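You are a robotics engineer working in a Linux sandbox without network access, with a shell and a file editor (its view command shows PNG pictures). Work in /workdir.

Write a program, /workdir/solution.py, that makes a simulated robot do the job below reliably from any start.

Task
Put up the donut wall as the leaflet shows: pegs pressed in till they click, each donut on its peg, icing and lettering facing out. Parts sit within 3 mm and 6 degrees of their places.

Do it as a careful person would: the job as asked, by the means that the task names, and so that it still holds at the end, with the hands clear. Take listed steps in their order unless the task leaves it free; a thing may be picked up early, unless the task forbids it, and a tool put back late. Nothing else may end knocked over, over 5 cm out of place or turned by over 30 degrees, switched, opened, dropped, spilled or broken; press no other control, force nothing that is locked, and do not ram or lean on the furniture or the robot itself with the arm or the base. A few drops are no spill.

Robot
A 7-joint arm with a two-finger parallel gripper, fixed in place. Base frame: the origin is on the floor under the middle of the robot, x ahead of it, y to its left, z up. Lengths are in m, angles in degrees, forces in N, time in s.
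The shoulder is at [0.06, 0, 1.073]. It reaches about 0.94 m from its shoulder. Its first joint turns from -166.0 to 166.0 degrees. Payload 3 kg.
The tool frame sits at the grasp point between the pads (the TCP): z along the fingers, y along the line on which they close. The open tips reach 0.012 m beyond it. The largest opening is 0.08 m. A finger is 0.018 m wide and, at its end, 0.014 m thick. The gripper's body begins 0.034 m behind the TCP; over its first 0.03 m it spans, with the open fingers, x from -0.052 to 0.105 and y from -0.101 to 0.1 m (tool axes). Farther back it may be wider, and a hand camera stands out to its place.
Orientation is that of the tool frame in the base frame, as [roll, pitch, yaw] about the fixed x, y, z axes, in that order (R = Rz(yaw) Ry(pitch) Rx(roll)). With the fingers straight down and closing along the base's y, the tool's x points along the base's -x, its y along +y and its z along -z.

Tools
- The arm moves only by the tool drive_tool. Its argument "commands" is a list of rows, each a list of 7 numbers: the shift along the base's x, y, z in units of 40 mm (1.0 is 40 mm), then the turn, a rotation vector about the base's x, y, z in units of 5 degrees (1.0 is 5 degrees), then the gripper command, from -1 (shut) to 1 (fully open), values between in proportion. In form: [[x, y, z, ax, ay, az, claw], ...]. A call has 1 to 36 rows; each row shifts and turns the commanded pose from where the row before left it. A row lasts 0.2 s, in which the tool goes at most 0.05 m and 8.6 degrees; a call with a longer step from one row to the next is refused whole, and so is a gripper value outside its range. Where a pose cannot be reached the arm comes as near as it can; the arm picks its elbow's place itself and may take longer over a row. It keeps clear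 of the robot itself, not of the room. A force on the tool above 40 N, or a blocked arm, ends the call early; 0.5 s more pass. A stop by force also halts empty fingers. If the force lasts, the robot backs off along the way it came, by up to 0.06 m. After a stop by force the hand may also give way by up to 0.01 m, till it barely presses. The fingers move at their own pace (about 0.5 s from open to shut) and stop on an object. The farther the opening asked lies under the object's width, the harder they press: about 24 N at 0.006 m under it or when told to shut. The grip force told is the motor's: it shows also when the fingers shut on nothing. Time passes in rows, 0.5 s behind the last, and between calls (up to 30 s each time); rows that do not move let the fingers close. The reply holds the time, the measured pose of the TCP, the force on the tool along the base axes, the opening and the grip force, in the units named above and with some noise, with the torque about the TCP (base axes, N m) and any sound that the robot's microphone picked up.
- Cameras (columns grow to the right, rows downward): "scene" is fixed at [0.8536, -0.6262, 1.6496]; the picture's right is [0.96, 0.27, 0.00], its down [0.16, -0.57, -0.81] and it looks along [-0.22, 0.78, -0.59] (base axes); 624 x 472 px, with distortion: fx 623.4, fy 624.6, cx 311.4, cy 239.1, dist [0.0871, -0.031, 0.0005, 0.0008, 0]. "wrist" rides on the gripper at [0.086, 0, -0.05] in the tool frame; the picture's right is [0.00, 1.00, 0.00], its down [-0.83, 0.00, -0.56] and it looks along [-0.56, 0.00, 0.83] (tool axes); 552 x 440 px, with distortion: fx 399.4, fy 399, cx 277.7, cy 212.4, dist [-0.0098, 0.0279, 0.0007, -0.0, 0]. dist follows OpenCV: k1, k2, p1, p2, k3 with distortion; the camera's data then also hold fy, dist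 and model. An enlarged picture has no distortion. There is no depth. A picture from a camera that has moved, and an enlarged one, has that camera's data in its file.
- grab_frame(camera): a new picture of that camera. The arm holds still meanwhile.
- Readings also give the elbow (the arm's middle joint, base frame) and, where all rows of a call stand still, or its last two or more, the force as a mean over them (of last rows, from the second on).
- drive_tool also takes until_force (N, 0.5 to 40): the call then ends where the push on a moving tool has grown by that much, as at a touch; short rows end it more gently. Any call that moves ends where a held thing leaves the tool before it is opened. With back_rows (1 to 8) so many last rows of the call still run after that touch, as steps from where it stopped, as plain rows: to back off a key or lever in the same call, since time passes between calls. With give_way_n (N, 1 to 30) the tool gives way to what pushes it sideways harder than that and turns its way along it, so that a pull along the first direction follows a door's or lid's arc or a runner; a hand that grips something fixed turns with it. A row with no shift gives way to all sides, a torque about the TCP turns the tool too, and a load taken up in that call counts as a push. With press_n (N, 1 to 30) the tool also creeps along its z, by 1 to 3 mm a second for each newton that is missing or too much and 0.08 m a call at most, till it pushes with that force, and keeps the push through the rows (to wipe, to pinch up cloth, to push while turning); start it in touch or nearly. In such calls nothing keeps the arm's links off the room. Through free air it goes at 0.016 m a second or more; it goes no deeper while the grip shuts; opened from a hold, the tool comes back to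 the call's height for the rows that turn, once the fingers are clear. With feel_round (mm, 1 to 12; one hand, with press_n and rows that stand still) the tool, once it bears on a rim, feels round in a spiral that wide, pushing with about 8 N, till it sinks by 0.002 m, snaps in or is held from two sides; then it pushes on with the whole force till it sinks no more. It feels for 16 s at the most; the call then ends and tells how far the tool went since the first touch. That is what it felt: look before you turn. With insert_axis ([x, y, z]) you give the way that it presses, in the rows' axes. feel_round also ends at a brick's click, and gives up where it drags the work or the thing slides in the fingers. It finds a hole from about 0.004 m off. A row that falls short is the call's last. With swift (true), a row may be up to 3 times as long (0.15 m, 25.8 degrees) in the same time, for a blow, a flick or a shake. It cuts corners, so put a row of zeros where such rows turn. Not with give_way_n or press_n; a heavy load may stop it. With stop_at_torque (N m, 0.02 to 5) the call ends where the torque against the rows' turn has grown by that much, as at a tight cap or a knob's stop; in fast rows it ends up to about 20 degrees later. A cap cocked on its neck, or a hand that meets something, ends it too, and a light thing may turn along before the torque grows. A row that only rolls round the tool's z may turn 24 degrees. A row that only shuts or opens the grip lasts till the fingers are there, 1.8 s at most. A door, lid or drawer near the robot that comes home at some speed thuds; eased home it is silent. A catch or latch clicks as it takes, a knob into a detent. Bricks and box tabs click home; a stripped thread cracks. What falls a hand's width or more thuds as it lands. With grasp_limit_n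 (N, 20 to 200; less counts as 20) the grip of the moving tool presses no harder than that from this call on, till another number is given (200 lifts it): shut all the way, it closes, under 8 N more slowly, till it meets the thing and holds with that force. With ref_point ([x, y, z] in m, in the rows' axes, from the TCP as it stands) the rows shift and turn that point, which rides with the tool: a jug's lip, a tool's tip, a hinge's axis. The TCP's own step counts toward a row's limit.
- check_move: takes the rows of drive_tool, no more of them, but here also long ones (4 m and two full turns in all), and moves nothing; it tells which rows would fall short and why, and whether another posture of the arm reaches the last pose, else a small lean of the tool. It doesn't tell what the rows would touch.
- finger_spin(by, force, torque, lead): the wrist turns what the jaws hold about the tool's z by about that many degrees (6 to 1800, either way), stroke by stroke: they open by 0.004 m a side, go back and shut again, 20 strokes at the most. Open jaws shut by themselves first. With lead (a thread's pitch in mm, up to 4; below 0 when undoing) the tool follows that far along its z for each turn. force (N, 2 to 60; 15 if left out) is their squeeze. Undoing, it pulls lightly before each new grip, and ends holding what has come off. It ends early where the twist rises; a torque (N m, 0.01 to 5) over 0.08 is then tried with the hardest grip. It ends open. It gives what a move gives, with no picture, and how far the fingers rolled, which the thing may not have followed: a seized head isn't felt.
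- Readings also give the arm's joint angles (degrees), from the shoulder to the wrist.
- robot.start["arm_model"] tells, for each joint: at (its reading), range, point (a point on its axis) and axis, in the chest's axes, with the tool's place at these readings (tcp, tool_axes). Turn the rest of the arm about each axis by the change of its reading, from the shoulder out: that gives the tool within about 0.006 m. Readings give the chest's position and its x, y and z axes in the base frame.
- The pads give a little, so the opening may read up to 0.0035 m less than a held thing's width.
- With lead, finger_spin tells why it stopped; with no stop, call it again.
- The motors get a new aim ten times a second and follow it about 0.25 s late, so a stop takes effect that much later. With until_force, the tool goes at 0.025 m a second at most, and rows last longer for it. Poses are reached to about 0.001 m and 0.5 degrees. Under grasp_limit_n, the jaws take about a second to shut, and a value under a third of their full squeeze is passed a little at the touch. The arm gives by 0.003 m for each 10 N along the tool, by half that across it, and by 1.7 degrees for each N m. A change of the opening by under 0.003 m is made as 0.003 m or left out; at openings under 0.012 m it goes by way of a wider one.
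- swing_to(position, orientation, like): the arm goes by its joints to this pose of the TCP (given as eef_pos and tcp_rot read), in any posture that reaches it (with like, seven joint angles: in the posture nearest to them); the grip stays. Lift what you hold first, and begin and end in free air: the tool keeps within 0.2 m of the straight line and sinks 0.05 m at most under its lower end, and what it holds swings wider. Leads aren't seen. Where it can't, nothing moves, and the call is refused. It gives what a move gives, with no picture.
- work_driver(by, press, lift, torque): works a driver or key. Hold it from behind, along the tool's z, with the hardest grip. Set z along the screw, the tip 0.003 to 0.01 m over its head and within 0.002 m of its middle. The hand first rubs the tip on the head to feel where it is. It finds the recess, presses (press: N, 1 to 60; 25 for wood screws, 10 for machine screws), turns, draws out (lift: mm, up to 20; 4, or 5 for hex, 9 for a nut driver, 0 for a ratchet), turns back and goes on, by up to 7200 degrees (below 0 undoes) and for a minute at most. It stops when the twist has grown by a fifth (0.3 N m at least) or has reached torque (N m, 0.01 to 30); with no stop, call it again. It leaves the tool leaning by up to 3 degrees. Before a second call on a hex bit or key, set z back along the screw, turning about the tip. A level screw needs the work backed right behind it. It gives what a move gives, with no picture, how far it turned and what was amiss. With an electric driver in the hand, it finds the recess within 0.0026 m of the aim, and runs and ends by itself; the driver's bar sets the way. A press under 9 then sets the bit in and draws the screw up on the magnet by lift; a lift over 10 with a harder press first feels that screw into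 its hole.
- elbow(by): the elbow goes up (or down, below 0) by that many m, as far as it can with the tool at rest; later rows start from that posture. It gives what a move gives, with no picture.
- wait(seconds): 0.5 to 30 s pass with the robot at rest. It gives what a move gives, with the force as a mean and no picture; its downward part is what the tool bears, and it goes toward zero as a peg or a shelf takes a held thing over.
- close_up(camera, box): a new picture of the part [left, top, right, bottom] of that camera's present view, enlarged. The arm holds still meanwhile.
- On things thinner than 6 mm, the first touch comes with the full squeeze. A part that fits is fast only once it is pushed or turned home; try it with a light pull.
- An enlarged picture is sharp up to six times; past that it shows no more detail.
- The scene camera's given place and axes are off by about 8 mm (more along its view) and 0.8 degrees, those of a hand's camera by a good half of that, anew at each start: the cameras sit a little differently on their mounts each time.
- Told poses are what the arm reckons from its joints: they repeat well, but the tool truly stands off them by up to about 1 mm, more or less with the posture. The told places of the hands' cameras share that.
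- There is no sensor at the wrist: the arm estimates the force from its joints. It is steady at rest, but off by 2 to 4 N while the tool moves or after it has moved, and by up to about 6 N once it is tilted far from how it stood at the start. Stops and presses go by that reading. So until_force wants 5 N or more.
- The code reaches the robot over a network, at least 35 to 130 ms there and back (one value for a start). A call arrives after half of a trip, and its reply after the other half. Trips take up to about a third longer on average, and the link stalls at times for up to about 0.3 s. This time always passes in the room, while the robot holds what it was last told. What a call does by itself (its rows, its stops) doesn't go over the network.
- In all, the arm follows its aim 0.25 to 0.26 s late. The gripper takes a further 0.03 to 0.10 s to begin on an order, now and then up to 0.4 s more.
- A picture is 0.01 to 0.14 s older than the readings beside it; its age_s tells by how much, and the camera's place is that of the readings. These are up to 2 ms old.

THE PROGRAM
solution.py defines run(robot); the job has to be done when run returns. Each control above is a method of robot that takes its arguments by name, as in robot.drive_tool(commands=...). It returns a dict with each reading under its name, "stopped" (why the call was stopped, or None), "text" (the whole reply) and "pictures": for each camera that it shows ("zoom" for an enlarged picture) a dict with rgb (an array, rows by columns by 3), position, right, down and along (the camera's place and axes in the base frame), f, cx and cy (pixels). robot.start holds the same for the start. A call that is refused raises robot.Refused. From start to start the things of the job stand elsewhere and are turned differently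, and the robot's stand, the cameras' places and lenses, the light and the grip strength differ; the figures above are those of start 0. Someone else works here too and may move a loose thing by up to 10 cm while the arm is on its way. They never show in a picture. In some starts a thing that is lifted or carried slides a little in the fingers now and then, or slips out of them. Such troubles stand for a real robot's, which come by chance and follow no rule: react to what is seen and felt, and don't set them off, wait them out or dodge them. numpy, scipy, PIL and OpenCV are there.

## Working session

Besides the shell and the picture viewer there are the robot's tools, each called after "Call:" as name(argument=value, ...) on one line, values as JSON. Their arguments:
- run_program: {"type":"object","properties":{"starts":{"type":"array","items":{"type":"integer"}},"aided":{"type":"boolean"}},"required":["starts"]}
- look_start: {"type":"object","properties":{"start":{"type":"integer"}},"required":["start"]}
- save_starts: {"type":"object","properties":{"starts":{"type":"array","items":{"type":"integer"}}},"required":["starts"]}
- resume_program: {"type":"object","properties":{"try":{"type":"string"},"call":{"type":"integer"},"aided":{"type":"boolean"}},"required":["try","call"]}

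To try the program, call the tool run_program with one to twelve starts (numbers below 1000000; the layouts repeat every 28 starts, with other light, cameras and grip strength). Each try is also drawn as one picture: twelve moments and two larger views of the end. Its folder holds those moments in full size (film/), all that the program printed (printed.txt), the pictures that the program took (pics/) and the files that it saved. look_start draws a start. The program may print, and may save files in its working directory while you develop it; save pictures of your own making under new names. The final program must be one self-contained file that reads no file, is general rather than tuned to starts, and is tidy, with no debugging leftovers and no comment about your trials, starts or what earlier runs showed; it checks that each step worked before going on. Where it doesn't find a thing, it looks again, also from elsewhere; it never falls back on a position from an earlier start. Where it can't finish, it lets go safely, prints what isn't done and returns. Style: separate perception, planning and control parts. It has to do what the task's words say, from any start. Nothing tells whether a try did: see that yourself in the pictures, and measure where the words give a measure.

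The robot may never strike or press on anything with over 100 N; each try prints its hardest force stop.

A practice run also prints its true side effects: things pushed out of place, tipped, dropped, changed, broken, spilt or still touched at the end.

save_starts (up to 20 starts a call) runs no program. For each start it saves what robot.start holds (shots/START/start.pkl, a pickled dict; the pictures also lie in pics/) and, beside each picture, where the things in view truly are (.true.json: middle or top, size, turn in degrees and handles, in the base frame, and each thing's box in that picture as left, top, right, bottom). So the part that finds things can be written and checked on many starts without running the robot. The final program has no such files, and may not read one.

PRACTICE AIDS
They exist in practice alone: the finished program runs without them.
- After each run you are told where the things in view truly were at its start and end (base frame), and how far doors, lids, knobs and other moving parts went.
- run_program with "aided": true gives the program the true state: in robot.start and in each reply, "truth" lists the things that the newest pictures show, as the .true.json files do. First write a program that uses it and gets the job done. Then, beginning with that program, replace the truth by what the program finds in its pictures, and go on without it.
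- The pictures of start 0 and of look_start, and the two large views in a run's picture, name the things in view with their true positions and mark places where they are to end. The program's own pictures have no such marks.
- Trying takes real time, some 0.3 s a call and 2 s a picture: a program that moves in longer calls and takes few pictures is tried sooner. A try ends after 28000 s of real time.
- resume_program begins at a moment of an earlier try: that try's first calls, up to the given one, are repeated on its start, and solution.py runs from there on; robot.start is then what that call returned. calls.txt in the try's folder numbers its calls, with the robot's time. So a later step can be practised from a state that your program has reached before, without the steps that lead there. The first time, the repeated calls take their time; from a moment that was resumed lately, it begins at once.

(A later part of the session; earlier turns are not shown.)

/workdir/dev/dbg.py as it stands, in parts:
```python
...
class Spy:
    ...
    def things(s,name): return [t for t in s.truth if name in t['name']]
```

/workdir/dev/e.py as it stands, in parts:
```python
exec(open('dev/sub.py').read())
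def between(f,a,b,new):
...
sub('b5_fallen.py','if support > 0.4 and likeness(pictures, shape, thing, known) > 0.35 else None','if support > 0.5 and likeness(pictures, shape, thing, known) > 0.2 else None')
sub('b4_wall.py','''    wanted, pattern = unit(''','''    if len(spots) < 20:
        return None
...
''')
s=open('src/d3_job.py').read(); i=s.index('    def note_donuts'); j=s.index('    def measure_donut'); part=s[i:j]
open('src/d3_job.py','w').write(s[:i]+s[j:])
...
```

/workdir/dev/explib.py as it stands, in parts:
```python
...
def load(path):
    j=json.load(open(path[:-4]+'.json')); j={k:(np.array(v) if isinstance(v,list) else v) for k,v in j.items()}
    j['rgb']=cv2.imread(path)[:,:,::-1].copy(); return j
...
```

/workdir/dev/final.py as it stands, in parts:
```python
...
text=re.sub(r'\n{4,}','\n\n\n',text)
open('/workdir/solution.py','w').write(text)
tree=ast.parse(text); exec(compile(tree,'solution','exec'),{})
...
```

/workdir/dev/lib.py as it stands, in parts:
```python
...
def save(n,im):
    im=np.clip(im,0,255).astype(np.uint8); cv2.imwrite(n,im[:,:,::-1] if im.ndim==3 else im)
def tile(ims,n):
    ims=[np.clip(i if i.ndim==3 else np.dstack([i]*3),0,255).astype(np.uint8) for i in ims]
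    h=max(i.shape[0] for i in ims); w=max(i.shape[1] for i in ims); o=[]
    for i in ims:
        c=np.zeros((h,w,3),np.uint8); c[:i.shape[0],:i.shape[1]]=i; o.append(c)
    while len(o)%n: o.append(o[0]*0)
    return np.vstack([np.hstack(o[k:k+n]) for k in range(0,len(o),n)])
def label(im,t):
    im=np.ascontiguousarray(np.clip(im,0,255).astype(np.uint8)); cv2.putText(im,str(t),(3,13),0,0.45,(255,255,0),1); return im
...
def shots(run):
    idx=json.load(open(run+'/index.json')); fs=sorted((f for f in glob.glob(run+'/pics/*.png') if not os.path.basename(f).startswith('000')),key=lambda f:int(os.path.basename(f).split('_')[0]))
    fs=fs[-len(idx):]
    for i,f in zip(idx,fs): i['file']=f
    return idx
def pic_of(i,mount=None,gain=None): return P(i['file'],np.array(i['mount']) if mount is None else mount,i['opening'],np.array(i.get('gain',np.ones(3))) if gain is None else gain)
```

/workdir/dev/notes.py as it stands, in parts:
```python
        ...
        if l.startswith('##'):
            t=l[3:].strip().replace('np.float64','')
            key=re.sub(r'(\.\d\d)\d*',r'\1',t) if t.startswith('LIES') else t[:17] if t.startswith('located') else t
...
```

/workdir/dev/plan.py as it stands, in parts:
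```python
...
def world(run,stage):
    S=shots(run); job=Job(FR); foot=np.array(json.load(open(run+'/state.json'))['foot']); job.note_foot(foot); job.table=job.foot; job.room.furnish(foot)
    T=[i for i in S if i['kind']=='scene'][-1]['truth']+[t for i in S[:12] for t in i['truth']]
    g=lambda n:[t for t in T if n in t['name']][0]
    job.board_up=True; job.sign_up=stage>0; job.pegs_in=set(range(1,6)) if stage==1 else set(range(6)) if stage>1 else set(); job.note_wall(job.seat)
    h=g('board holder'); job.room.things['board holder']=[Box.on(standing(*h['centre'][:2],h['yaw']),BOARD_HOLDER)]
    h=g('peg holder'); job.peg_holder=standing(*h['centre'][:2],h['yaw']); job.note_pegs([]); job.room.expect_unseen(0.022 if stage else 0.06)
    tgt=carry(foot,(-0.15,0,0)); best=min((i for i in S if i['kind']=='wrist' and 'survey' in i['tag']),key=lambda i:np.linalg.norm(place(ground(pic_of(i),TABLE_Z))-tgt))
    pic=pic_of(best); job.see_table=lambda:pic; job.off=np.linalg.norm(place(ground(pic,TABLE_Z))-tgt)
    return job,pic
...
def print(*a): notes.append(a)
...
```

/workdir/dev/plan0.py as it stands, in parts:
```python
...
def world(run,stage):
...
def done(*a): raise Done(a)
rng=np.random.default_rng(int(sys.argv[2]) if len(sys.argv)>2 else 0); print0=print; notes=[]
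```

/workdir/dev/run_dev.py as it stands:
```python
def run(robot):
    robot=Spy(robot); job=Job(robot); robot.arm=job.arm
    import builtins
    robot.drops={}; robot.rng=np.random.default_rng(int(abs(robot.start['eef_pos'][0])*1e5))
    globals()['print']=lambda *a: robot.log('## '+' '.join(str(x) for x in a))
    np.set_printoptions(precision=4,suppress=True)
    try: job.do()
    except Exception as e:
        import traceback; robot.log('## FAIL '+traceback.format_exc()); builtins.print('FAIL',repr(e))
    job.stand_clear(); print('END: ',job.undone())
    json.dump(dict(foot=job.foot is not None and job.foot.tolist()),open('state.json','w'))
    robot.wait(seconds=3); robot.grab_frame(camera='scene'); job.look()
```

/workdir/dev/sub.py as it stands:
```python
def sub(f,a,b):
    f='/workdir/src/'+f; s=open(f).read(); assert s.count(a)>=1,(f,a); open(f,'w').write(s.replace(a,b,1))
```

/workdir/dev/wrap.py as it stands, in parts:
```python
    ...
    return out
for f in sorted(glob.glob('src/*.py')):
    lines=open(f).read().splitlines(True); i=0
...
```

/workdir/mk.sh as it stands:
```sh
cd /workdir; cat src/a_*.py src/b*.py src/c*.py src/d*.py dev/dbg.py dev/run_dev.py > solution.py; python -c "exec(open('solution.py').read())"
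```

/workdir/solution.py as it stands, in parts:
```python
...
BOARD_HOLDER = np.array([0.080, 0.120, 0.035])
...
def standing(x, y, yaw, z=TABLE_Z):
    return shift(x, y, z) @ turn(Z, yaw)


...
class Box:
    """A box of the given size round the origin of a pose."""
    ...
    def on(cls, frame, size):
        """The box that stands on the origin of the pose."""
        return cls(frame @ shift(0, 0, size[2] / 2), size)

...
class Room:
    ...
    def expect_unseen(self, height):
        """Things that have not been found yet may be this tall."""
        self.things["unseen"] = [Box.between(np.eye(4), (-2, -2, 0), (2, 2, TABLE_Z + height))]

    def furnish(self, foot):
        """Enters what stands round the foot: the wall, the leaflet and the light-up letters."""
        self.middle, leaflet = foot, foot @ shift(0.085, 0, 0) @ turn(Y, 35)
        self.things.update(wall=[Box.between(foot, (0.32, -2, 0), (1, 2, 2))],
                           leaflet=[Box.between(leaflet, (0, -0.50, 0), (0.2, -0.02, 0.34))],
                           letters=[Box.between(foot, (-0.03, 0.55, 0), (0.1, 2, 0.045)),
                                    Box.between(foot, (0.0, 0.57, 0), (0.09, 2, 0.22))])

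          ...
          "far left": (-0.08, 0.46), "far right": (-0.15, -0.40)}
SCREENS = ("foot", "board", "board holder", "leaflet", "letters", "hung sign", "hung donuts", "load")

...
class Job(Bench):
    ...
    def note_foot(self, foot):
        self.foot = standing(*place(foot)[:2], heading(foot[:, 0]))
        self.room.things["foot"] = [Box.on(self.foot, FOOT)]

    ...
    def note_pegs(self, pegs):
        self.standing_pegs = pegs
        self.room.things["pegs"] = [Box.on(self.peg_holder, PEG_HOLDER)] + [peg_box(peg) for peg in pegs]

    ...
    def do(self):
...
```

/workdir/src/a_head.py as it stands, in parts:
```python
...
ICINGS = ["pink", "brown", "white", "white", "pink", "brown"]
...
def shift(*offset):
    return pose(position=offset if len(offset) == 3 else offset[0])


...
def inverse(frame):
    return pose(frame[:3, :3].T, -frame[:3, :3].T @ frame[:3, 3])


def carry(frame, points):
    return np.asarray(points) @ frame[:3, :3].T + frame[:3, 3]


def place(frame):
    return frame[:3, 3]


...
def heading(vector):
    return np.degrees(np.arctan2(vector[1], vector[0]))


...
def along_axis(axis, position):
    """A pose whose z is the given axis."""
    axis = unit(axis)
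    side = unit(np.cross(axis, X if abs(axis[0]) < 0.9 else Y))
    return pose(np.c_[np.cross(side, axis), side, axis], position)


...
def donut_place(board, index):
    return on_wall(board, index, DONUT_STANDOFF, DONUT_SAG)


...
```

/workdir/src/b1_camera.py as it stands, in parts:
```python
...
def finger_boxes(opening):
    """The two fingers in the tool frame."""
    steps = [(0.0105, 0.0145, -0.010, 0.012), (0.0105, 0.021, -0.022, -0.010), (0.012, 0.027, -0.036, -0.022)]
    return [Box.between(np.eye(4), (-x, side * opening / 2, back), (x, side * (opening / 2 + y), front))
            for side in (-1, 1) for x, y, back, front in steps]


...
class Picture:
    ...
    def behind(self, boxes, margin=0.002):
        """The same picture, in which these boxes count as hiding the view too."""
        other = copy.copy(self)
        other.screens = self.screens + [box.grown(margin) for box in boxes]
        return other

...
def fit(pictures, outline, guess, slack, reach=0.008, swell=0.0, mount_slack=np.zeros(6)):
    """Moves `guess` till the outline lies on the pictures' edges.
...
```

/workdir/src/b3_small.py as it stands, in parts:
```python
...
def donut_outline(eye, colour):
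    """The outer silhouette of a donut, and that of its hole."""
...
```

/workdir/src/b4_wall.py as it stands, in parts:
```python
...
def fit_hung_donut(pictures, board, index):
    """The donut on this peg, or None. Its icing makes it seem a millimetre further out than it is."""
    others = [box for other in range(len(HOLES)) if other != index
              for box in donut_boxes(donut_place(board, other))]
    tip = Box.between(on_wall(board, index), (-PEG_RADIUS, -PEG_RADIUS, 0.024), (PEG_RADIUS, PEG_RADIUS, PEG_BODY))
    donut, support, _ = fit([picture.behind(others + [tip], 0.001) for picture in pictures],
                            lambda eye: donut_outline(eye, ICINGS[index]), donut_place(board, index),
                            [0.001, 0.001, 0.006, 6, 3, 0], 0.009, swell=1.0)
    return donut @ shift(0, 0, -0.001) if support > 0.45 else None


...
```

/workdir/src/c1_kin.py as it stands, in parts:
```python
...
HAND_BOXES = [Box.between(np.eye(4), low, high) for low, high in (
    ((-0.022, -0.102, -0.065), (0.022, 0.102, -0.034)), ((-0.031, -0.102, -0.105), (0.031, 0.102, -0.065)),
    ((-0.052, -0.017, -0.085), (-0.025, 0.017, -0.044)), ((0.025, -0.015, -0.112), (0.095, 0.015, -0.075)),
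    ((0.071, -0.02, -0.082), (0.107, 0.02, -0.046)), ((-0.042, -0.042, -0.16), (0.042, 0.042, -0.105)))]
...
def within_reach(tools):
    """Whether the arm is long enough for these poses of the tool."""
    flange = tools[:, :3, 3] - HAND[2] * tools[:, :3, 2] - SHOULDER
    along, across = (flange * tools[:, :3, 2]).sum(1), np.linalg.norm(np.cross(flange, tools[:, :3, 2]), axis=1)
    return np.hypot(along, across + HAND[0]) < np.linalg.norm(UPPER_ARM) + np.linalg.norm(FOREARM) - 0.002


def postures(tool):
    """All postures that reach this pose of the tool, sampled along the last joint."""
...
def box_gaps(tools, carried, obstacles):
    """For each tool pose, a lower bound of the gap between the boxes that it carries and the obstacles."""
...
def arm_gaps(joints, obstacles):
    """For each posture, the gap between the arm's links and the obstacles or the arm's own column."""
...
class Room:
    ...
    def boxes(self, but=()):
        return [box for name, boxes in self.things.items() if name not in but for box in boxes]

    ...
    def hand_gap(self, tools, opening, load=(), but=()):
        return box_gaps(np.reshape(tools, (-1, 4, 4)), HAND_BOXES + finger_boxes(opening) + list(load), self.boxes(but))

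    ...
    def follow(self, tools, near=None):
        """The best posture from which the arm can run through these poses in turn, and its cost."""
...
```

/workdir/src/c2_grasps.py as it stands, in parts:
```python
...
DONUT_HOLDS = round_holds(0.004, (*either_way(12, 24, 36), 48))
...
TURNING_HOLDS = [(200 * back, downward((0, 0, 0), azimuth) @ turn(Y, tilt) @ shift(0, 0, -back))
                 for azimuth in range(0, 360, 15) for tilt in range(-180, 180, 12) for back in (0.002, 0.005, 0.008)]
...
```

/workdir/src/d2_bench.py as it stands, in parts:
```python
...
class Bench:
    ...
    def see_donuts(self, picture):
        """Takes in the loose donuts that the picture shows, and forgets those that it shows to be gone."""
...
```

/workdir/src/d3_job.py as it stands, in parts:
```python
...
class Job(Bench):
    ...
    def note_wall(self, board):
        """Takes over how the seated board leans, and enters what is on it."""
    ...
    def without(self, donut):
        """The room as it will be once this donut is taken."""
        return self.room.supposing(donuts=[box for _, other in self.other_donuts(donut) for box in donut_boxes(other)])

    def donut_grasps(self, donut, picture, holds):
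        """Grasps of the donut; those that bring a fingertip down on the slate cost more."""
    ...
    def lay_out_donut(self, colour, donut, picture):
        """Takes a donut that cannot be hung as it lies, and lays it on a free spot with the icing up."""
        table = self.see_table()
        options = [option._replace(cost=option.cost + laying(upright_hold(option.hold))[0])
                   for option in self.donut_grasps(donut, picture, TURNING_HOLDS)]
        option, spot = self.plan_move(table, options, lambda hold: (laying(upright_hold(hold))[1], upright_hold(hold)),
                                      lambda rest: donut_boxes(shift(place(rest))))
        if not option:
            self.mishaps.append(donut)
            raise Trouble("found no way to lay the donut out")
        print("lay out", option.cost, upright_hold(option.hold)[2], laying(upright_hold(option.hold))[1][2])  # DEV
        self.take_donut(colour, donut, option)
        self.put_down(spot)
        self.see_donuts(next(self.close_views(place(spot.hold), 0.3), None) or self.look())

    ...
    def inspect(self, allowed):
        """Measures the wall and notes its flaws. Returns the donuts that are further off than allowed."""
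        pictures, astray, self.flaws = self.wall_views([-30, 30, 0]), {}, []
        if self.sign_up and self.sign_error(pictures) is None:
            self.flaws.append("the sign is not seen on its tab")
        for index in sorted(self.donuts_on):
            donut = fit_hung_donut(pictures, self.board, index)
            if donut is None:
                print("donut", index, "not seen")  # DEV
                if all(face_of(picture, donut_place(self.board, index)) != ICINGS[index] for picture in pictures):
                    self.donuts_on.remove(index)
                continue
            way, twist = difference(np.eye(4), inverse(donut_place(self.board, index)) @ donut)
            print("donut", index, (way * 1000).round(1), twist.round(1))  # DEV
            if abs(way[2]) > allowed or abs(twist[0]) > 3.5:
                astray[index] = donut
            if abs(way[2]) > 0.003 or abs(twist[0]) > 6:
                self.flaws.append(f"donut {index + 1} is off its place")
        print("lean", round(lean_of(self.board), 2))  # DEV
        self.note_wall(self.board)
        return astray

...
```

```bash
cd /workdir && cat > dev/t111.py <<'EOF'
exec(open('/workdir/dev/plan0.py').read())
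run='runs/039_start111'
job,table=world(run,2); job.donuts_on={0,1,2}; job.note_wall(job.seat)
S=shots(run); pic=pic_of(S[70]); job.see_donuts(pic_of(S[72])); print([(f,place(d).round(3)) for f,d in job.loose_donuts])
d=along_axis(Z,[0.9035,0.2178,0.7501]); print(carry(inverse(job.foot),place(d)))
for name,H in (('direct',DONUT_HOLDS),('turn',TURNING_HOLDS)):
    tools=np.array([d@h for _,h in H]); ok=within_reach(tools); print(name,len(H),ok.sum())
    for (c,h),T in itertools.compress(zip(H,tools),ok):
        above=box_gaps(T[None],HAND_BOXES+finger_boxes(0.07),job.room.things['table'])[0]
        if above<-0.004: continue
        room=job.without(d); gap=min(room.hand_gap(T@shift(0,0,-0.06*s),0.07,but=('unseen','table'))[0] for s in (1,.5,.2,0))
        q=postures(T); print('  tilt %.0f az %.0f cam az %.0f z %.4f above %.4f gap %.4f post %d'%(np.degrees(np.arccos(-T[2,2])),heading(T[:,2]),heading(T[:,0]),T[2,3],above,gap,len(q)), len(q) and arm_gaps(q,room.boxes()).max().round(3), job.room.follow([T@shift(0,0,-0.06),T,shift(0,0,0.06)@T])[1])
save('dev/g.png',tile([pic.rgb,pic_of(S[72]).rgb]+[pic_of(i).rgb for i in shots('runs/039_start134') if 205<i['n']<235 and 'hang_donut' in i['tag'] and 'find' not in i['tag']][:4],3))
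EOF
python dev/t111.py | head -90; sed -n 250,270p runs/039_start134/log.txt | cut -c1-170
```

```text
[('brown', array([0.552, 0.267, 0.756])), ('dough', array([0.66 , 0.558, 0.755]))]
[ 0.0197 -0.4195  0.0101]
direct 192 17
  tilt 36 az 0 cam az 0 z 0.7568 above 0.0010 gap 0.0263 post 37 0.055 0.4134844164000422
  tilt 48 az 0 cam az 0 z 0.7566 above 0.0008 gap 0.0292 post 80 0.016 1.6230693825065878
  tilt 36 az 15 cam az 15 z 0.7568 above 0.0010 gap 0.0337 post 33 0.064 0.40105437027401575
  tilt 48 az 15 cam az 15 z 0.7566 above 0.0008 gap 0.0365 post 38 0.023 1.3374558163048578
  tilt 36 az 30 cam az 30 z 0.7568 above 0.0010 gap 0.0439 post 14 0.064 0.471431919538808
  tilt 48 az 30 cam az 30 z 0.7566 above 0.0008 gap 0.0459 post 31 0.044 0.49397477474152396
  tilt 36 az 45 cam az 45 z 0.7568 above 0.0010 gap 0.0504 post 5 0.064 1.9941028457429815
  tilt 48 az 45 cam az 45 z 0.7566 above 0.0008 gap 0.0567 post 19 0.044 0.41998142813785133
  tilt 48 az 60 cam az 60 z 0.7566 above 0.0008 gap 0.0459 post 7 0.044 2.280551708035036
  tilt 48 az -30 cam az -30 z 0.7566 above 0.0008 gap -0.0039 post 21 0.023 2.942767673720545
  tilt 36 az -15 cam az -15 z 0.7568 above 0.0010 gap 0.0167 post 31 0.048 1.081957996797886
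  tilt 48 az -15 cam az -15 z 0.7566 above 0.0008 gap 0.0138 post 54 0.023 1.1939966928884345
turn 2160 210
  tilt 36 az 0 cam az 0 z 0.7541 above -0.0017 gap 0.0236 post 36 0.052 0.45411566576341134
  tilt 36 az 0 cam az 0 z 0.7566 above 0.0007 gap 0.0261 post 37 0.055 0.4168211101145729
  tilt 48 az 0 cam az 0 z 0.7534 above -0.0024 gap 0.0254 post 70 0.012 2.8844321346733013
  tilt 48 az 0 cam az 0 z 0.7555 above -0.0004 gap 0.0278 post 75 0.015 1.8172407249087221
  tilt 36 az 15 cam az 15 z 0.7541 above -0.0017 gap 0.0313 post 32 0.061 0.43580945617548855
  tilt 36 az 15 cam az 15 z 0.7566 above 0.0007 gap 0.0335 post 33 0.063 0.40427981482274
  tilt 48 az 15 cam az 15 z 0.7534 above -0.0024 gap 0.0322 post 37 0.02 1.5122919632433165
  tilt 48 az 15 cam az 15 z 0.7555 above -0.0004 gap 0.0349 post 39 0.022 1.4015052105196446
  tilt 36 az 30 cam az 30 z 0.7541 above -0.0017 gap 0.0414 post 13 0.061 0.6202330726086072
  tilt 36 az 30 cam az 30 z 0.7566 above 0.0007 gap 0.0436 post 14 0.063 0.47486750414489776
  tilt 48 az 30 cam az 30 z 0.7534 above -0.0024 gap 0.0419 post 26 0.04 0.8372378603151025
  tilt 48 az 30 cam az 30 z 0.7555 above -0.0004 gap 0.0444 post 31 0.042 0.5549476207023513
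  tilt 36 az 45 cam az 45 z 0.7541 above -0.0017 gap 0.0521 post 0 0 inf
  tilt 36 az 45 cam az 45 z 0.7566 above 0.0007 gap 0.0501 post 5 0.063 2.057286088840516
  tilt 48 az 45 cam az 45 z 0.7534 above -0.0024 gap 0.0526 post 18 0.04 0.5204102443977491
  tilt 48 az 45 cam az 45 z 0.7555 above -0.0004 gap 0.0552 post 21 0.042 0.43812141681897243
  tilt 48 az -30 cam az -30 z 0.7555 above -0.0004 gap -0.0049 post 14 0.015 3.3223889061678418
  tilt 36 az -15 cam az -15 z 0.7541 above -0.0017 gap 0.0144 post 28 0.044 1.546995627816402
  tilt 36 az -15 cam az -15 z 0.7566 above 0.0007 gap 0.0165 post 31 0.048 1.1205855371746969
  tilt 48 az -15 cam az -15 z 0.7534 above -0.0024 gap 0.0105 post 47 0.017 1.7247890050135783
  tilt 48 az -15 cam az -15 z 0.7555 above -0.0004 gap 0.0126 post 52 0.022 1.388102323550308
229 wait {'seconds': 0.5} t 367 p [0.6156, -0.4147, 0.762] F [0.7, -1.6, -0.1] op 0.0512 g 3.1 q [-41, 50, 4, 90, -5, 40, -48]  
230 wait {'seconds': 0.5} t 368 p [0.6156, -0.4147, 0.762] F [0.4, -1.3, 0.1] op 0.0508 g 2.6 q [-41, 50, 4, 90, -5, 40, -48]  
## clasp 0.0508 [2.9, 2.6, 3.1, 2.6]
231 PIC #40 hang_donut>take_donut>clasp
232 drive_tool  t 370 p [0.616, -0.4145, 0.8225] F [1.9, -0.1, -0.4] op 0.0510 g 2.4 q [-41, 44, 5, 92, -5, 45, -49]  
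233 swing_to  t 372 p [0.6725, -0.238, 0.8603] F [0.6, 0.4, -0.1] op 0.0507 g 1.0 q [-50, 39, 22, 104, 48, 47, -39]  
234 swing_to  t 376 p [0.6927, -0.0647, 0.928] F [0.2, 0.6, 1.5] op 0.0508 g 1.8 q [-66, 37, 55, 128, 154, 44, -18]  
235 swing_to  t 378 p [0.725, -0.081, 0.9055] F [-0.4, 3.9, 3.5] op 0.0508 g 2.4 q [-75, 65, 64, 122, 154, 49, -42]  
236 PIC #41 hang_donut
## slid [ 1.6  0.5 -3.4] 0.61
## wall [ 0.2  0.  -1.1] [ 0.  -0.2 -0.1]
237 drive_tool  t 380 p [0.7524, -0.0791, 0.9053] F [-1.4, 2.0, -1.0] op 0.0508 g 1.8 q [-71, 65, 63, 115, 159, 44, -42]  
238 drive_tool  t 382 p [0.7938, -0.0792, 0.9049] F [-0.8, 1.2, 1.0] op 0.0507 g 1.0 q [-64, 67, 62, 106, 159, 40, -42]  
239 PIC #42 hang_donut>release_donut
## slid [  5.5   4.1 -10.4] 0.19
240 drive_tool {'grasp_limit_n': 200} t 384 p [0.7937, -0.0793, 0.9049] F [-0.5, 1.2, 1.1] op 0.0636 g 0.0 q [-64, 67, 62, 106, 159, 40, -42]  
241 drive_tool  t 385 p [0.7136, -0.0797, 0.9095] F [-0.4, 1.9, 1.4] op 0.0636 g 0.1 q [-77, 62, 65, 124, 158, 46, -43]  
242 PIC #43 hang_donut
243 swing_to  t 388 p [0.6771, -0.1965, 0.9411] F [-0.2, 2.0, -0.2] op 0.0636 g 0.1 q [-72, 34, 55, 116, 146, 16, 2]  
244 swing_to  t 390 p [0.5889, -0.3315, 1.1298] F [-0.2, 0.8, 0.2] op 0.0636 g 0.1 q [-70, 8, 48, 108, 136, -17, 43]  
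245 PIC #44 hang_donut>find_a_donut>fallen_donut>donut_search>survey>view
```

View /workdir/dev/g.png

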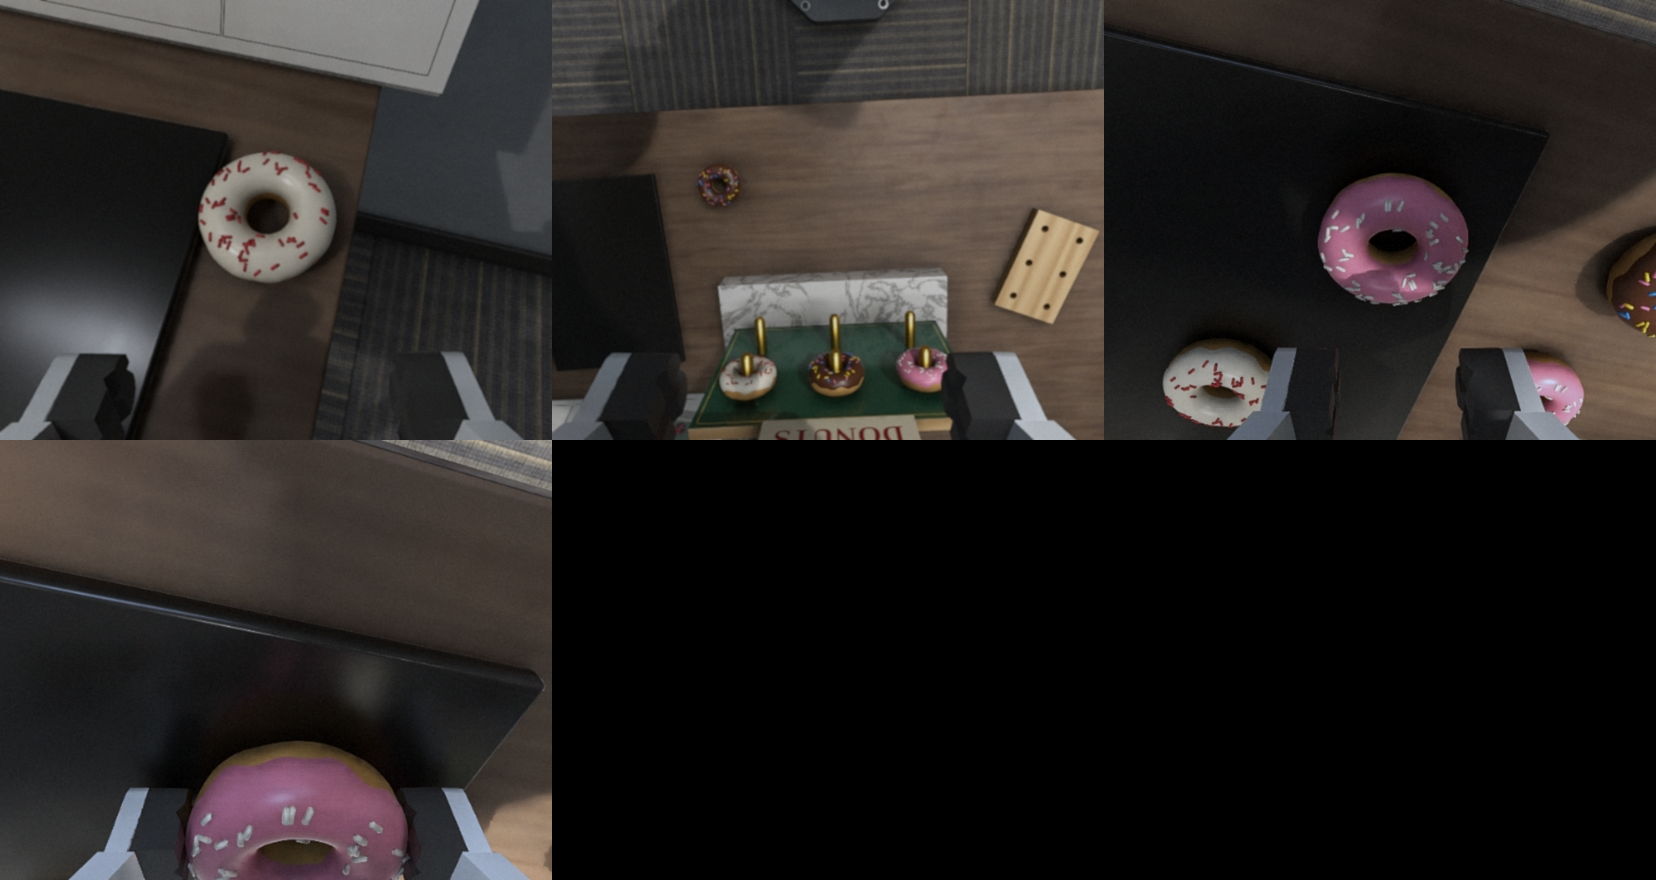

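```bash
cd /workdir && cat > dev/pics.py <<'EOF'
exec(open('/workdir/dev/lib.py').read())
S=shots('runs/'+sys.argv[1]); k=float(sys.argv[3])
save('dev/g.png',tile([label(cv2.resize(pic_of(S[int(n)]).rgb,None,fx=k,fy=k,interpolation=cv2.INTER_AREA),n) for n in sys.argv[4:]],int(sys.argv[2])))
EOF
python dev/pics.py 039_start134 3 0.75 40 41 42 43 126 127
```

```text
(no output)
```

View /workdir/dev/g.png

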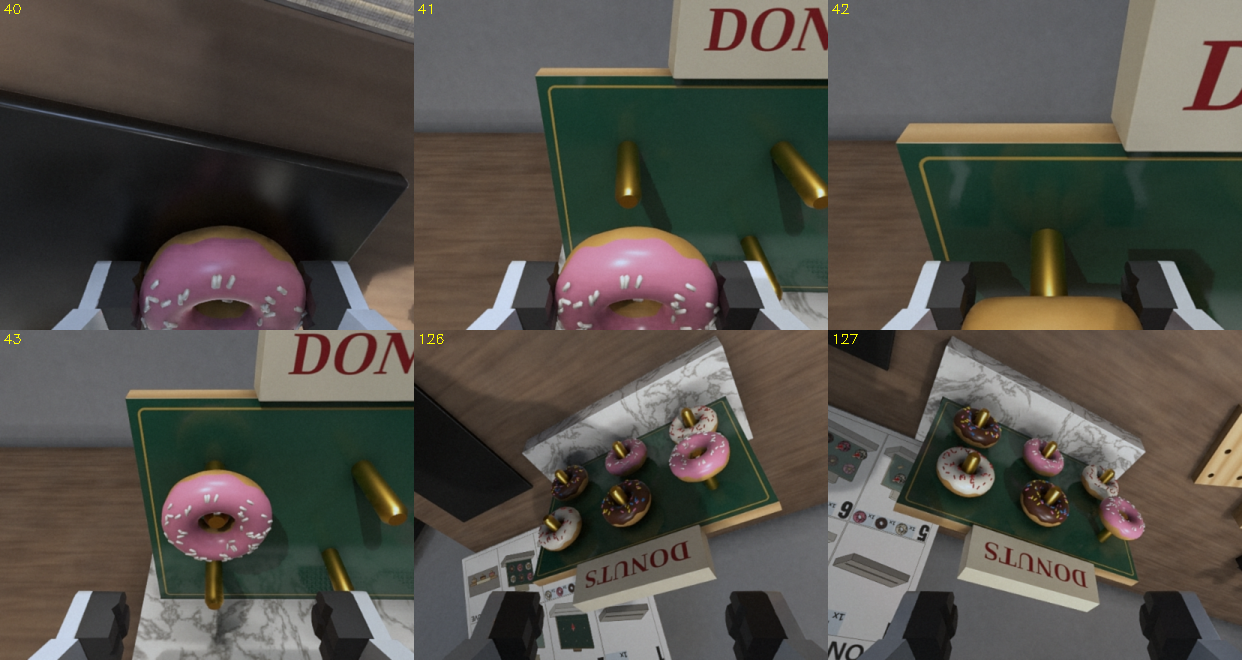

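```bash
cd /workdir && python - <<'EOF'
exec(open('dev/sub.py').read())
sub('b4_wall.py','''    """The donut on this peg, or None. Its icing makes it seem a millimetre further out than it is."""''',
'''    """The donut that hangs anywhere on this peg, or None. Its icing makes it seem a millimetre further out."""''')
sub('b4_wall.py','''    donut, support, _ = fit([picture.behind(others + [tip], 0.001) for picture in pictures],
                            lambda eye: donut_outline(eye, ICINGS[index]), donut_place(board, index),
                            [0.001, 0.001, 0.006, 6, 3, 0], 0.009, swell=1.0)
''','''    pictures = [picture.behind(others + [tip], 0.001) for picture in pictures]
    fits = [fit(pictures, lambda eye: donut_outline(eye, ICINGS[index]), donut_place(board, index) @ shift(0, 0, out),
                [0.001, 0.001, 0.006, 6, 3, 0], 0.009, swell=1.0) for out in (0, 0.011, 0.021)]
    donut, support, _ = max(fits, key=lambda found: found[1] + 0.1 * (found is fits[0]))
    print("hung", index, [round(found[1], 2) for found in fits], [round(carry(inverse(donut_place(board, index)), place(found[0]))[2] * 1000, 1) for found in fits])  # DEV
''')
sub('d3_job.py','''                    self.donuts_on.remove(index)
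                continue
''','''                    self.donuts_on.remove(index)
                else:
                    self.flaws.append(f"donut {index + 1} could not be measured")
                continue
''')
sub('d3_job.py','''self.donut_grasps(donut, picture, TURNING_HOLDS)]''','''self.donut_grasps(donut, picture, TURNING_HOLDS + DONUT_HOLDS)]''')
EOF
cat > dev/thung.py <<'EOF'
exec(open('/workdir/dev/plan0.py').read())
for run in sys.argv[1:]:
  job,table=world(run,2); job.donuts_on=set(range(6)); job.note_wall(job.seat)
  S=[i for i in shots(run) if 'inspect' in i['tag']][-3:]; it=iter(S)
  job.view=lambda *a,**k: pic_of(next(it))
  notes=[]; print=lambda *a: notes.append(' '.join(str(x) for x in a).replace('np.float64','')); job.inspect(0.002); print=print0
  print(run,job.flaws,[n[5:] for n in notes if n.startswith('hung')])
EOF
sed -i 's/^rng=np.random.default_rng(int(sys.argv\[2\]) if len(sys.argv)>2 else 0)/rng=np.random.default_rng(int(sys.argv[2]) if len(sys.argv)>2 and sys.argv[2].isdigit() else 0)/' dev/plan0.py; python dev/thung.py runs/039_* | tr -d '()'
```

```text
runs/039_start103 [] ['0 [0.85, 0.84, 0.22] [1.4, 1.5, 19.8]', '1 [0.73, 0.72, 0.36] [1.8, 1.8, 18.9]', '2 [0.88, 0.89, 0.17] [1.7, 1.7, 20.2]', '3 [0.89, 0.59, 0.27] [1.3, 3.2, 17.5]', '4 [0.86, 0.47, 0.19] [0.7, 3.9, 17.5]', '5 [0.73, 0.15, 0.2] [0.4, 11.1, 22.9]']
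runs/039_start104 [] ['0 [0.93, 0.93, 0.24] [1.7, 1.7, 19.6]', '1 [0.81, 0.81, 0.35] [-0.1, -0.1, 17.6]', '2 [0.86, 0.86, 0.23] [0.6, 0.6, 18.8]', '3 [0.9, 0.45, 0.28] [1.3, 4.9, 18.8]', '4 [0.84, 0.45, 0.23] [-0.0, 3.3, 19.3]', '5 [0.74, 0.23, 0.26] [0.1, 9.0, 22.3]']
runs/039_start106 [] ['0 [0.92, 0.91, 0.14] [0.6, 0.6, 20.9]', '1 [0.76, 0.76, 0.29] [2.2, 2.2, 19.7]', '2 [0.91, 0.91, 0.24] [2.1, 2.1, 19.2]', '3 [0.88, 0.65, 0.29] [1.9, 3.1, 18.4]', '4 [0.9, 0.52, 0.26] [0.7, 3.0, 18.6]', '5 [0.8, 0.8, 0.17] [1.3, 1.3, 21.1]']
runs/039_start107 [] ['0 [0.84, 0.84, 0.18] [1.5, 1.5, 22.7]', '1 [0.75, 0.76, 0.32] [2.2, 2.2, 20.3]', '2 [0.88, 0.88, 0.22] [0.6, 0.7, 19.1]', '3 [0.9, 0.54, 0.28] [1.1, 5.4, 18.0]', '4 [0.87, 0.87, 0.16] [1.2, 1.2, 20.2]', '5 [0.81, 0.81, 0.14] [1.3, 1.3, 21.0]']
runs/039_start110 [] ['0 [0.77, 0.77, 0.18] [0.4, 0.4, 26.9]', '1 [0.74, 0.74, 0.28] [1.8, 1.9, 23.3]', '2 [0.85, 0.85, 0.19] [0.0, 0.0, 19.0]', '3 [0.82, 0.56, 0.22] [0.1, 2.2, 17.9]', '4 [0.82, 0.47, 0.18] [0.4, 4.0, 15.4]', '5 [0.59, 0.14, 0.23] [-0.2, 9.2, 21.4]']
runs/039_start111 [] ['0 [0.87, 0.87, 0.21] [2.3, 2.3, 16.3]', '1 [0.74, 0.75, 0.31] [2.3, 2.4, 21.0]', '2 [0.85, 0.85, 0.19] [0.9, 0.9, 18.6]', '3 [0.09, 0.19, 0.16] [1.2, 10.7, 22.0]', '4 [0.87, 0.62, 0.21] [0.7, 3.6, 17.7]', '5 [0.73, 0.73, 0.13] [1.3, 1.3, 18.6]']
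runs/039_start131 [] ['0 [0.86, 0.87, 0.14] [1.7, 1.7, 22.0]', '1 [0.76, 0.76, 0.3] [2.0, 2.0, 21.2]', '2 [0.89, 0.88, 0.2] [1.4, 1.4, 18.6]', '3 [0.96, 0.95, 0.28] [1.3, 1.4, 18.5]', '4 [0.86, 0.47, 0.2] [2.0, 5.1, 17.9]', '5 [0.76, 0.4, 0.2] [0.6, 6.4, 23.0]']
runs/039_start132 [] ['0 [0.94, 0.94, 0.22] [0.2, 0.2, 20.2]', '1 [0.84, 0.84, 0.23] [1.2, 1.2, 21.4]', '2 [0.91, 0.91, 0.2] [0.5, 0.5, 19.2]', '3 [0.81, 0.42, 0.24] [-0.1, 5.7, 16.6]', '4 [0.87, 0.44, 0.22] [0.8, 4.1, 16.7]', '5 [0.83, 0.84, 0.15] [1.4, 1.4, 20.9]']
runs/039_start134 ['donut 1 is off its place'] ['0 [0.24, 0.83, 0.83] [7.2, 20.5, 20.5]', '1 [0.81, 0.8, 0.28] [1.1, 1.1, 20.2]', '2 [0.88, 0.87, 0.17] [1.6, 1.6, 20.1]', '3 [0.67, 0.44, 0.35] [1.4, 8.1, 18.0]', '4 [0.88, 0.5, 0.26] [0.9, 3.2, 19.7]', '5 [0.72, 0.3, 0.13] [0.6, 6.1, 21.2]']
runs/039_start138 [] ['0 [0.8, 0.8, 0.12] [0.7, 0.7, 22.5]', '1 [0.77, 0.77, 0.24] [1.1, 1.1, 19.7]', '2 [0.89, 0.89, 0.2] [-0.0, -0.0, 18.7]', '3 [0.78, 0.56, 0.24] [0.5, 1.3, 18.0]', '4 [0.9, 0.54, 0.24] [0.8, 3.9, 13.2]', '5 [0.75, 0.11, 0.19] [0.6, 11.0, 17.8]']
runs/039_start139 [] ['0 [0.87, 0.88, 0.21] [0.5, 0.5, 28.2]', '1 [0.82, 0.82, 0.28] [0.2, 0.2, 21.4]', '2 [0.91, 0.91, 0.21] [0.2, 0.2, 16.2]', '3 [0.84, 0.69, 0.24] [-0.2, 1.2, 18.4]', '4 [0.9, 0.41, 0.13] [0.6, 4.1, 21.4]', '5 [0.73, 0.14, 0.2] [-0.5, 9.6, 14.9]']
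runs/039_start162 [] ['0 [0.88, 0.88, 0.15] [1.0, 1.0, 22.0]', '1 [0.87, 0.87, 0.24] [1.3, 1.3, 21.6]', '2 [0.84, 0.84, 0.16] [0.5, 0.5, 20.1]', '3 [0.84, 0.56, 0.3] [-0.0, 3.1, 17.5]', '4 [0.87, 0.6, 0.28] [0.6, 2.2, 19.4]', '5 [0.78, 0.34, 0.12] [0.3, 6.2, 24.8]']
```

```bash
cd /workdir && cat > dev/resume.py <<'EOF'
"""python dev/resume.py run 'state code' 'action code': a dev build that goes on from a known state"""
import sys,json,glob
run=sys.argv[1]; I=json.load(open('runs/%s/index.json'%run)); foot=json.load(open('runs/%s/state.json'%run))['foot']
T=[t for i in I for t in i['truth']]; g=lambda n:[t for t in T if n in t['name']][-1]
src=''.join(open(f).read() for f in sorted(glob.glob('src/*.py')))+open('dev/dbg.py').read()
dev=open('dev/run_dev.py').read()
setup='''job.note_foot(np.array(%r)); job.table=job.foot; job.room.furnish(job.foot); job.arm.mount=np.array(%r); job.arm.gain=np.array(%r)
    job.room.things['board holder']=[Box.on(standing(*%r,%r),BOARD_HOLDER)]; job.peg_holder=standing(*%r,%r); job.note_pegs([]); job.room.expect_unseen(0.022)
    %s; job.note_wall(job.seat); job.arm.width=job.arm.opening
    try: %s'''%(foot,I[-1]['mount'],I[-1]['gain'],g('board holder')['centre'][:2],g('board holder')['yaw'],g('peg holder')['centre'][:2],g('peg holder')['yaw'],sys.argv[2],sys.argv[3])
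open('solution.py','w').write(src+dev.replace('try: job.do()',setup))
EOF
python dev/resume.py 039_start134 'job.board_up=job.sign_up=True; job.pegs_in=set(range(6)); job.donuts_on=set(range(6))' 'job.hang_donuts(6)'; tail -4 runs/039_start134/calls.txt
```

```text
602 937.7 s grab_frame
603 941.9 s wait
604 942.1 s grab_frame
605 942.3 s grab_frame
```

Call:
resume_program(try="039_start134", call=603, aided=true)

```text
start 134: the program ran to its end; ended at 1023 s after 51 calls; force stops 0; side effects: none; picture: runs/040_start134/film.png
truly, at the start (base frame, m): peg board middle [0.728, 0.265, 0.856], turned 21.0 degrees; donut sign middle [0.879, 0.068, 0.761], turned 150.0 degrees; pink ring donut middle [0.703, -0.316, 0.75], turned -91.0 degrees; brown ring donut middle [0.614, -0.292, 0.75], turned -71.0 degrees; white ring donut middle [0.723, -0.471, 0.757], turned 19.0 degrees; white ring donut middle [0.683, -0.573, 0.754], turned -90.0 degrees; pink ring donut middle [0.617, -0.415, 0.757], turned -68.0 degrees; brown ring donut middle [0.602, -0.119, 0.75], turned -165.0 degrees; donut peg middle [0.64, 0.124, 0.773], turned -67.0 degrees; donut peg middle [0.684, 0.142, 0.773], turned -67.0 degrees; donut peg middle [0.728, 0.161, 0.773], turned -67.0 degrees; donut peg middle [0.659, 0.079, 0.773], turned -67.0 degrees; donut peg middle [0.703, 0.098, 0.773], turned -67.0 degrees; donut peg middle [0.747, 0.117, 0.773], turned -67.0 degrees; peg holder middle [0.694, 0.12, 0.748], turned -67.0 degrees
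truly, at the end (base frame, m): peg board middle [0.821, -0.164, 0.856], turned -90.0 degrees; donut sign middle [0.82, -0.165, 0.969], turned -90.0 degrees; pink ring donut middle [0.798, -0.165, 0.828], turned 92.0 degrees; brown ring donut middle [0.798, -0.249, 0.828], turned 90.0 degrees; white ring donut middle [0.797, -0.249, 0.903], turned -87.0 degrees; white ring donut middle [0.798, -0.079, 0.828], turned -92.0 degrees; pink ring donut middle [0.798, -0.079, 0.902], turned 89.0 degrees; brown ring donut middle [0.798, -0.164, 0.903], turned 86.0 degrees; donut peg middle [0.798, -0.164, 0.905], turned 90.0 degrees; donut peg middle [0.798, -0.249, 0.905], turned 90.0 degrees; donut peg middle [0.798, -0.079, 0.905], turned 90.0 degrees; donut peg middle [0.798, -0.249, 0.83], turned 88.0 degrees; donut peg middle [0.798, -0.164, 0.83], turned 88.0 degrees; donut peg middle [0.798, -0.079, 0.83], turned -30.0 degrees; marble foot middle [0.825, -0.165, 0.756], turned -90.0 degrees; peg holder middle [0.693, 0.12, 0.748], turned -67.0 degrees
```

```bash
cd /workdir && python dev/score.py runs/040_start134; grep "^## donut\|^## lean\|END\|: " runs/040_start134/log.txt | grep "^##" | cut -c1-120; cat > dev/t111.py <<'EOF'
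exec(open('/workdir/dev/plan0.py').read())
run='runs/039_start111'
job,table=world(run,2); job.donuts_on={0,1,2}; job.note_wall(job.seat)
S=shots(run); pic=pic_of(S[70]); table=pic_of(S[72]); job.see_table=lambda:table
job.take_donut=lambda *a:print('take',a[2].cost,a[2].tools[1].round(2)[:3,2]) or 1/0
for p in ([0.9035,0.2178,0.7501],[0.903,0.2178,0.75],[0.92,0.23,0.75],[0.94,0.24,0.75],[0.96,0.24,0.75]):
    try: job.lay_out_donut('white',along_axis(Z,p),pic)
    except (Trouble,ZeroDivisionError) as e: print(p,e)
EOF
python dev/t111.py
```

```text
040_start134 foot moved 1.0 | board [-0.  1. -0.] tilt 90 | sign [-1. -0. -0.] t0
     [ p93 d93 y-1 out0.0 z-3.0] [ p92 d92 y-4 out0.0 z-2.0] [ p91 d92 y3 out1.0 z-2.0] [ p91 d91 y-2 out0.0 z-2.0] [ p92 d92 y2 out-0.0 z-2.0] [ p91 d91 y0 out0.0 z-2.0]
## donut 0 [-1.  -0.1 19.5] [-1. -4.  0.]
## donut 1 [-0.1 -0.2  0.5] [ 1.4 -1.   0. ]
## donut 2 [-0.1 -0.1  0.8] [ 0.9 -0.4  0. ]
## donut 3 [0.9 0.2 0.4] [-0.3 -0.9  0. ]
## donut 4 [ 1.2 -0.2  0.1] [-0.5 -2.9 -0. ]
## donut 5 [ 0.8  0.2 -0.6] [ 0.5 -3.4 -0. ]
## lean -0.4
## donut 0 [-0.8  0.2 -0.2] [-1.  -2.6 -0. ]
## donut 1 [-0.4 -0.3  0. ] [ 2.2 -2.  -0. ]
## donut 2 [-0.4 -0.1  0.6] [ 0.6 -0.5  0. ]
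## donut 3 [1.1 0.2 0.4] [-1.  -0.5 -0. ]
## donut 4 [ 1.4 -0.2  0. ] [-0.6 -3.1  0. ]
## donut 5 [ 1.1  0.2 -0.9] [-0.8 -1.4  0. ]
## lean -0.65
## donut 0 [-0.9  0.2 -0.3] [-0.7 -2.8 -0. ]
## donut 1 [-0.3 -0.4  0.2] [ 2.6 -1.6  0. ]
## donut 2 [-0.3 -0.1  0.7] [ 0.8 -0.4  0. ]
## donut 3 [0.9 0.2 0.3] [-0.8 -1.   0. ]
## donut 4 [ 1.3 -0.1  0. ] [ 0.1 -2.5 -0. ]
## donut 5 [ 1.4 -0.1 -0.4] [-0.5 -3.5 -0. ]
## lean -0.06
## END:  []
lay out 3.9433333333333334 [ 0.5878  0.     -0.809   0.0067] [-0.2588  0.      0.9659  0.0167]
take 3.9433333333333334 [ 0.57 -0.15 -0.81]
[0.9035, 0.2178, 0.7501] division by zero
lay out 3.2766666666666664 [ 0.5878  0.     -0.809   0.0067] [-0.2588  0.      0.9659  0.0167]
take 3.2766666666666664 [ 0.57 -0.15 -0.81]
[0.903, 0.2178, 0.75] division by zero
[0.92, 0.23, 0.75] found no way to lay the donut out
[0.94, 0.24, 0.75] found no way to lay the donut out
[0.96, 0.24, 0.75] found no way to lay the donut out
```

```bash
cd /workdir && sed -n '/^3[0-9] /,/^6[0-9] /p' runs/039_start104/log.txt | grep -v swing_to | cut -c1-150 | head -40; echo ...; sed -n '/^6[0-9] /,/^80 /p' runs/039_start111/log.txt | grep -v swing_to | cut -c1-200 | head -30
```

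```text
30 drive_tool {'until_force': 8} t 52 p [0.5765, 0.6578, 0.7772] F [-1.2, 0.4, 1.8] op 0.0749 g 0.1 q [58, 72, -13, 52, 30, 40, -40]  
31 drive_tool  t 53 p [0.5765, 0.6578, 0.7772] F [-1.2, 0.3, 1.8] op 0.0749 g 0.0 q [58, 72, -13, 52, 30, 40, -40]  
32 drive_tool {'grasp_limit_n': 200} t 54 p [0.5765, 0.6579, 0.7774] F [-0.6, 0.2, 2.0] op 0.0201 g 30.0 q [58, 72, -13, 52, 30, 40, -40]  
33 drive_tool  t 56 p [0.5771, 0.6584, 0.8269] F [0.0, 0.1, -1.0] op 0.0201 g 30.1 q [58, 66, -13, 56, 29, 42, -40]  
37 drive_tool  t 66 p [0.5175, 0.2725, 0.8017] F [0.9, 0.4, 0.8] op 0.0201 g 29.7 q [55, 27, -23, 140, -9, -3, 39]  
38 drive_tool {'until_force': 6} t 68 p [0.5175, 0.2728, 0.7773] F [0.8, -1.4, 2.6] op 0.0201 g 29.7 q [54, 32, -21, 139, -8, -6, 39] stopped in row 6
39 drive_tool {'grasp_limit_n': 200} t 70 p [0.5175, 0.2729, 0.7773] F [1.0, -0.9, 1.3] op 0.0422 g 0.0 q [54, 32, -21, 139, -8, -6, 39]  
40 drive_tool  t 71 p [0.4965, 0.2708, 0.8336] F [1.5, -0.3, -0.2] op 0.0422 g 0.1 q [63, 21, -30, 145, -9, 0, 40]  
43 PIC #11 put_up_board>see_board>view
45 PIC #12 put_up_board>see_board>find_the_board>survey>view
## put up board: the board is not where it was
47 PIC #13 put_up_board>see_board>view
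## board seen [-67.6 404.5   0. ] [  0.    0.  103.3]
49 PIC #14 put_up_board>take_board
50 drive_tool  t 87 p [0.2222, 0.7011, 0.9683] F [0.7, 1.4, 0.2] op 0.0502 g 0.0 q [70, 36, 9, 81, -6, 63, -158]  
51 drive_tool {'until_force': 8} t 89 p [0.2225, 0.701, 0.9379] F [1.1, -0.1, 0.9] op 0.0502 g 0.1 q [70, 38, 9, 83, -7, 59, -158]  
52 drive_tool  t 90 p [0.2224, 0.7009, 0.9378] F [1.1, 0.0, 0.9] op 0.0502 g 0.1 q [70, 38, 9, 83, -7, 59, -158]  
53 drive_tool {'grasp_limit_n': 200} t 91 p [0.2221, 0.7011, 0.938] F [-0.5, 0.1, 2.5] op 0.0122 g 29.9 q [70, 38, 10, 83, -6, 59, -158]  
54 drive_tool  t 93 p [0.2226, 0.701, 0.9876] F [-0.6, 0.7, -3.9] op 0.0122 g 30.8 q [69, 36, 10, 80, -7, 65, -158]  
57 PIC #15 put_up_board
58 drive_tool {'until_force': 14} t 99 p [0.549, 0.4515, 0.987] F [1.4, 0.7, -3.0] op 0.0122 g 29.8 q [52, 24, -12, 100, 12, 55, -101]  
59 drive_tool {'until_force': 14} t 102 p [0.5484, 0.4517, 0.9717] F [-1.0, 1.1, 3.0] op 0.0122 g 29.4 q [52, 25, -12, 101, 12, 53, -101]  
60 drive_tool {'until_force': 14} t 103 p [0.555, 0.4571, 0.9684] F [-0.8, -2.2, -2.2] op 0.0122 g 30.0 q [52, 27, -12, 98, 12, 55, -100]  
...
60 drive_tool  t 93 p [0.3715, 0.4555, 0.8033] F [0.6, 0.7, 0.7] op 0.0498 g 0.1 q [92, 33, -34, 124, 35, 32, -37]  
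61 drive_tool {'until_force': 8} t 96 p [0.371, 0.4553, 0.773] F [-0.3, 0.5, 0.7] op 0.0498 g 0.1 q [90, 37, -31, 123, 39, 30, -40]  
62 drive_tool  t 96 p [0.3711, 0.4553, 0.7732] F [-0.3, 0.5, 0.7] op 0.0498 g 0.0 q [90, 37, -31, 123, 39, 30, -40]  
63 drive_tool {'grasp_limit_n': 200} t 98 p [0.3711, 0.4553, 0.7733] F [-0.7, 0.1, 2.1] op 0.0199 g 39.5 q [90, 37, -31, 123, 39, 30, -40]  
64 drive_tool  t 100 p [0.3715, 0.4551, 0.8229] F [-0.2, -0.2, -0.1] op 0.0199 g 39.1 q [94, 31, -36, 125, 33, 34, -35]  
68 drive_tool  t 106 p [0.5909, 0.4981, 1.0021] F [-0.6, 0.3, -0.5] op 0.0199 g 39.4 q [75, 46, -48, 74, 34, 74, 72]  
69 drive_tool {'until_force': 7} t 107 p [0.5911, 0.4983, 0.9969] F [-0.5, -0.8, 1.5] op 0.0199 g 39.2 q [75, 46, -48, 75, 34, 73, 72] stopped in row 5: the force on the tool changed by as much as was
## sign miss [ 0.5 -0.1 15.6]
70 drive_tool {'press_n': 8, 'feel_round': 3} t 124 p [0.5931, 0.4962, 0.9968] F [0.2, 0.8, 9.6] op 0.0199 g 39.5 q [74, 45, -45, 76, 32, 72, 73]  ['the tool went since the first touch: [0.0017, -0.00
## sign miss [ 2.5 -2.2 15.5]
71 drive_tool {'press_n': 8, 'feel_round': 6} t 141 p [0.5901, 0.5007, 0.9966] F [1.6, -3.3, 7.9] op 0.0199 g 39.4 q [73, 45, -43, 75, 30, 72, 74]  ['the tool went since the first touch: [-0.0031, 0.0
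72 drive_tool  t 143 p [0.5888, 0.5021, 1.0215] F [-0.4, -0.8, -0.7] op 0.0199 g 38.4 q [72, 44, -43, 73, 29, 75, 74]  
## put up sign: the sign did not go onto the tab
76 drive_tool  t 149 p [0.3712, 0.455, 0.8488] F [0.0, 1.3, 1.2] op 0.0199 g 39.0 q [77, 22, -21, 127, 15, 32, -23]  
77 drive_tool {'until_force': 6} t 153 p [0.371, 0.4553, 0.7743] F [-0.8, 0.6, 2.5] op 0.0199 g 38.8 q [73, 32, -15, 125, 20, 24, -26] stopped in row 11: the force on the tool changed by as much as wa
78 drive_tool {'grasp_limit_n': 200} t 154 p [0.3709, 0.4553, 0.7743] F [-0.8, 0.5, 2.4] op 0.0420 g 0.1 q [73, 32, -15, 125, 20, 24, -26]  
79 drive_tool  t 156 p [0.3708, 0.4547, 0.8348] F [-0.1, 2.9, 0.4] op 0.0420 g 0.0 q [75, 24, -18, 127, 15, 31, -23]  
```

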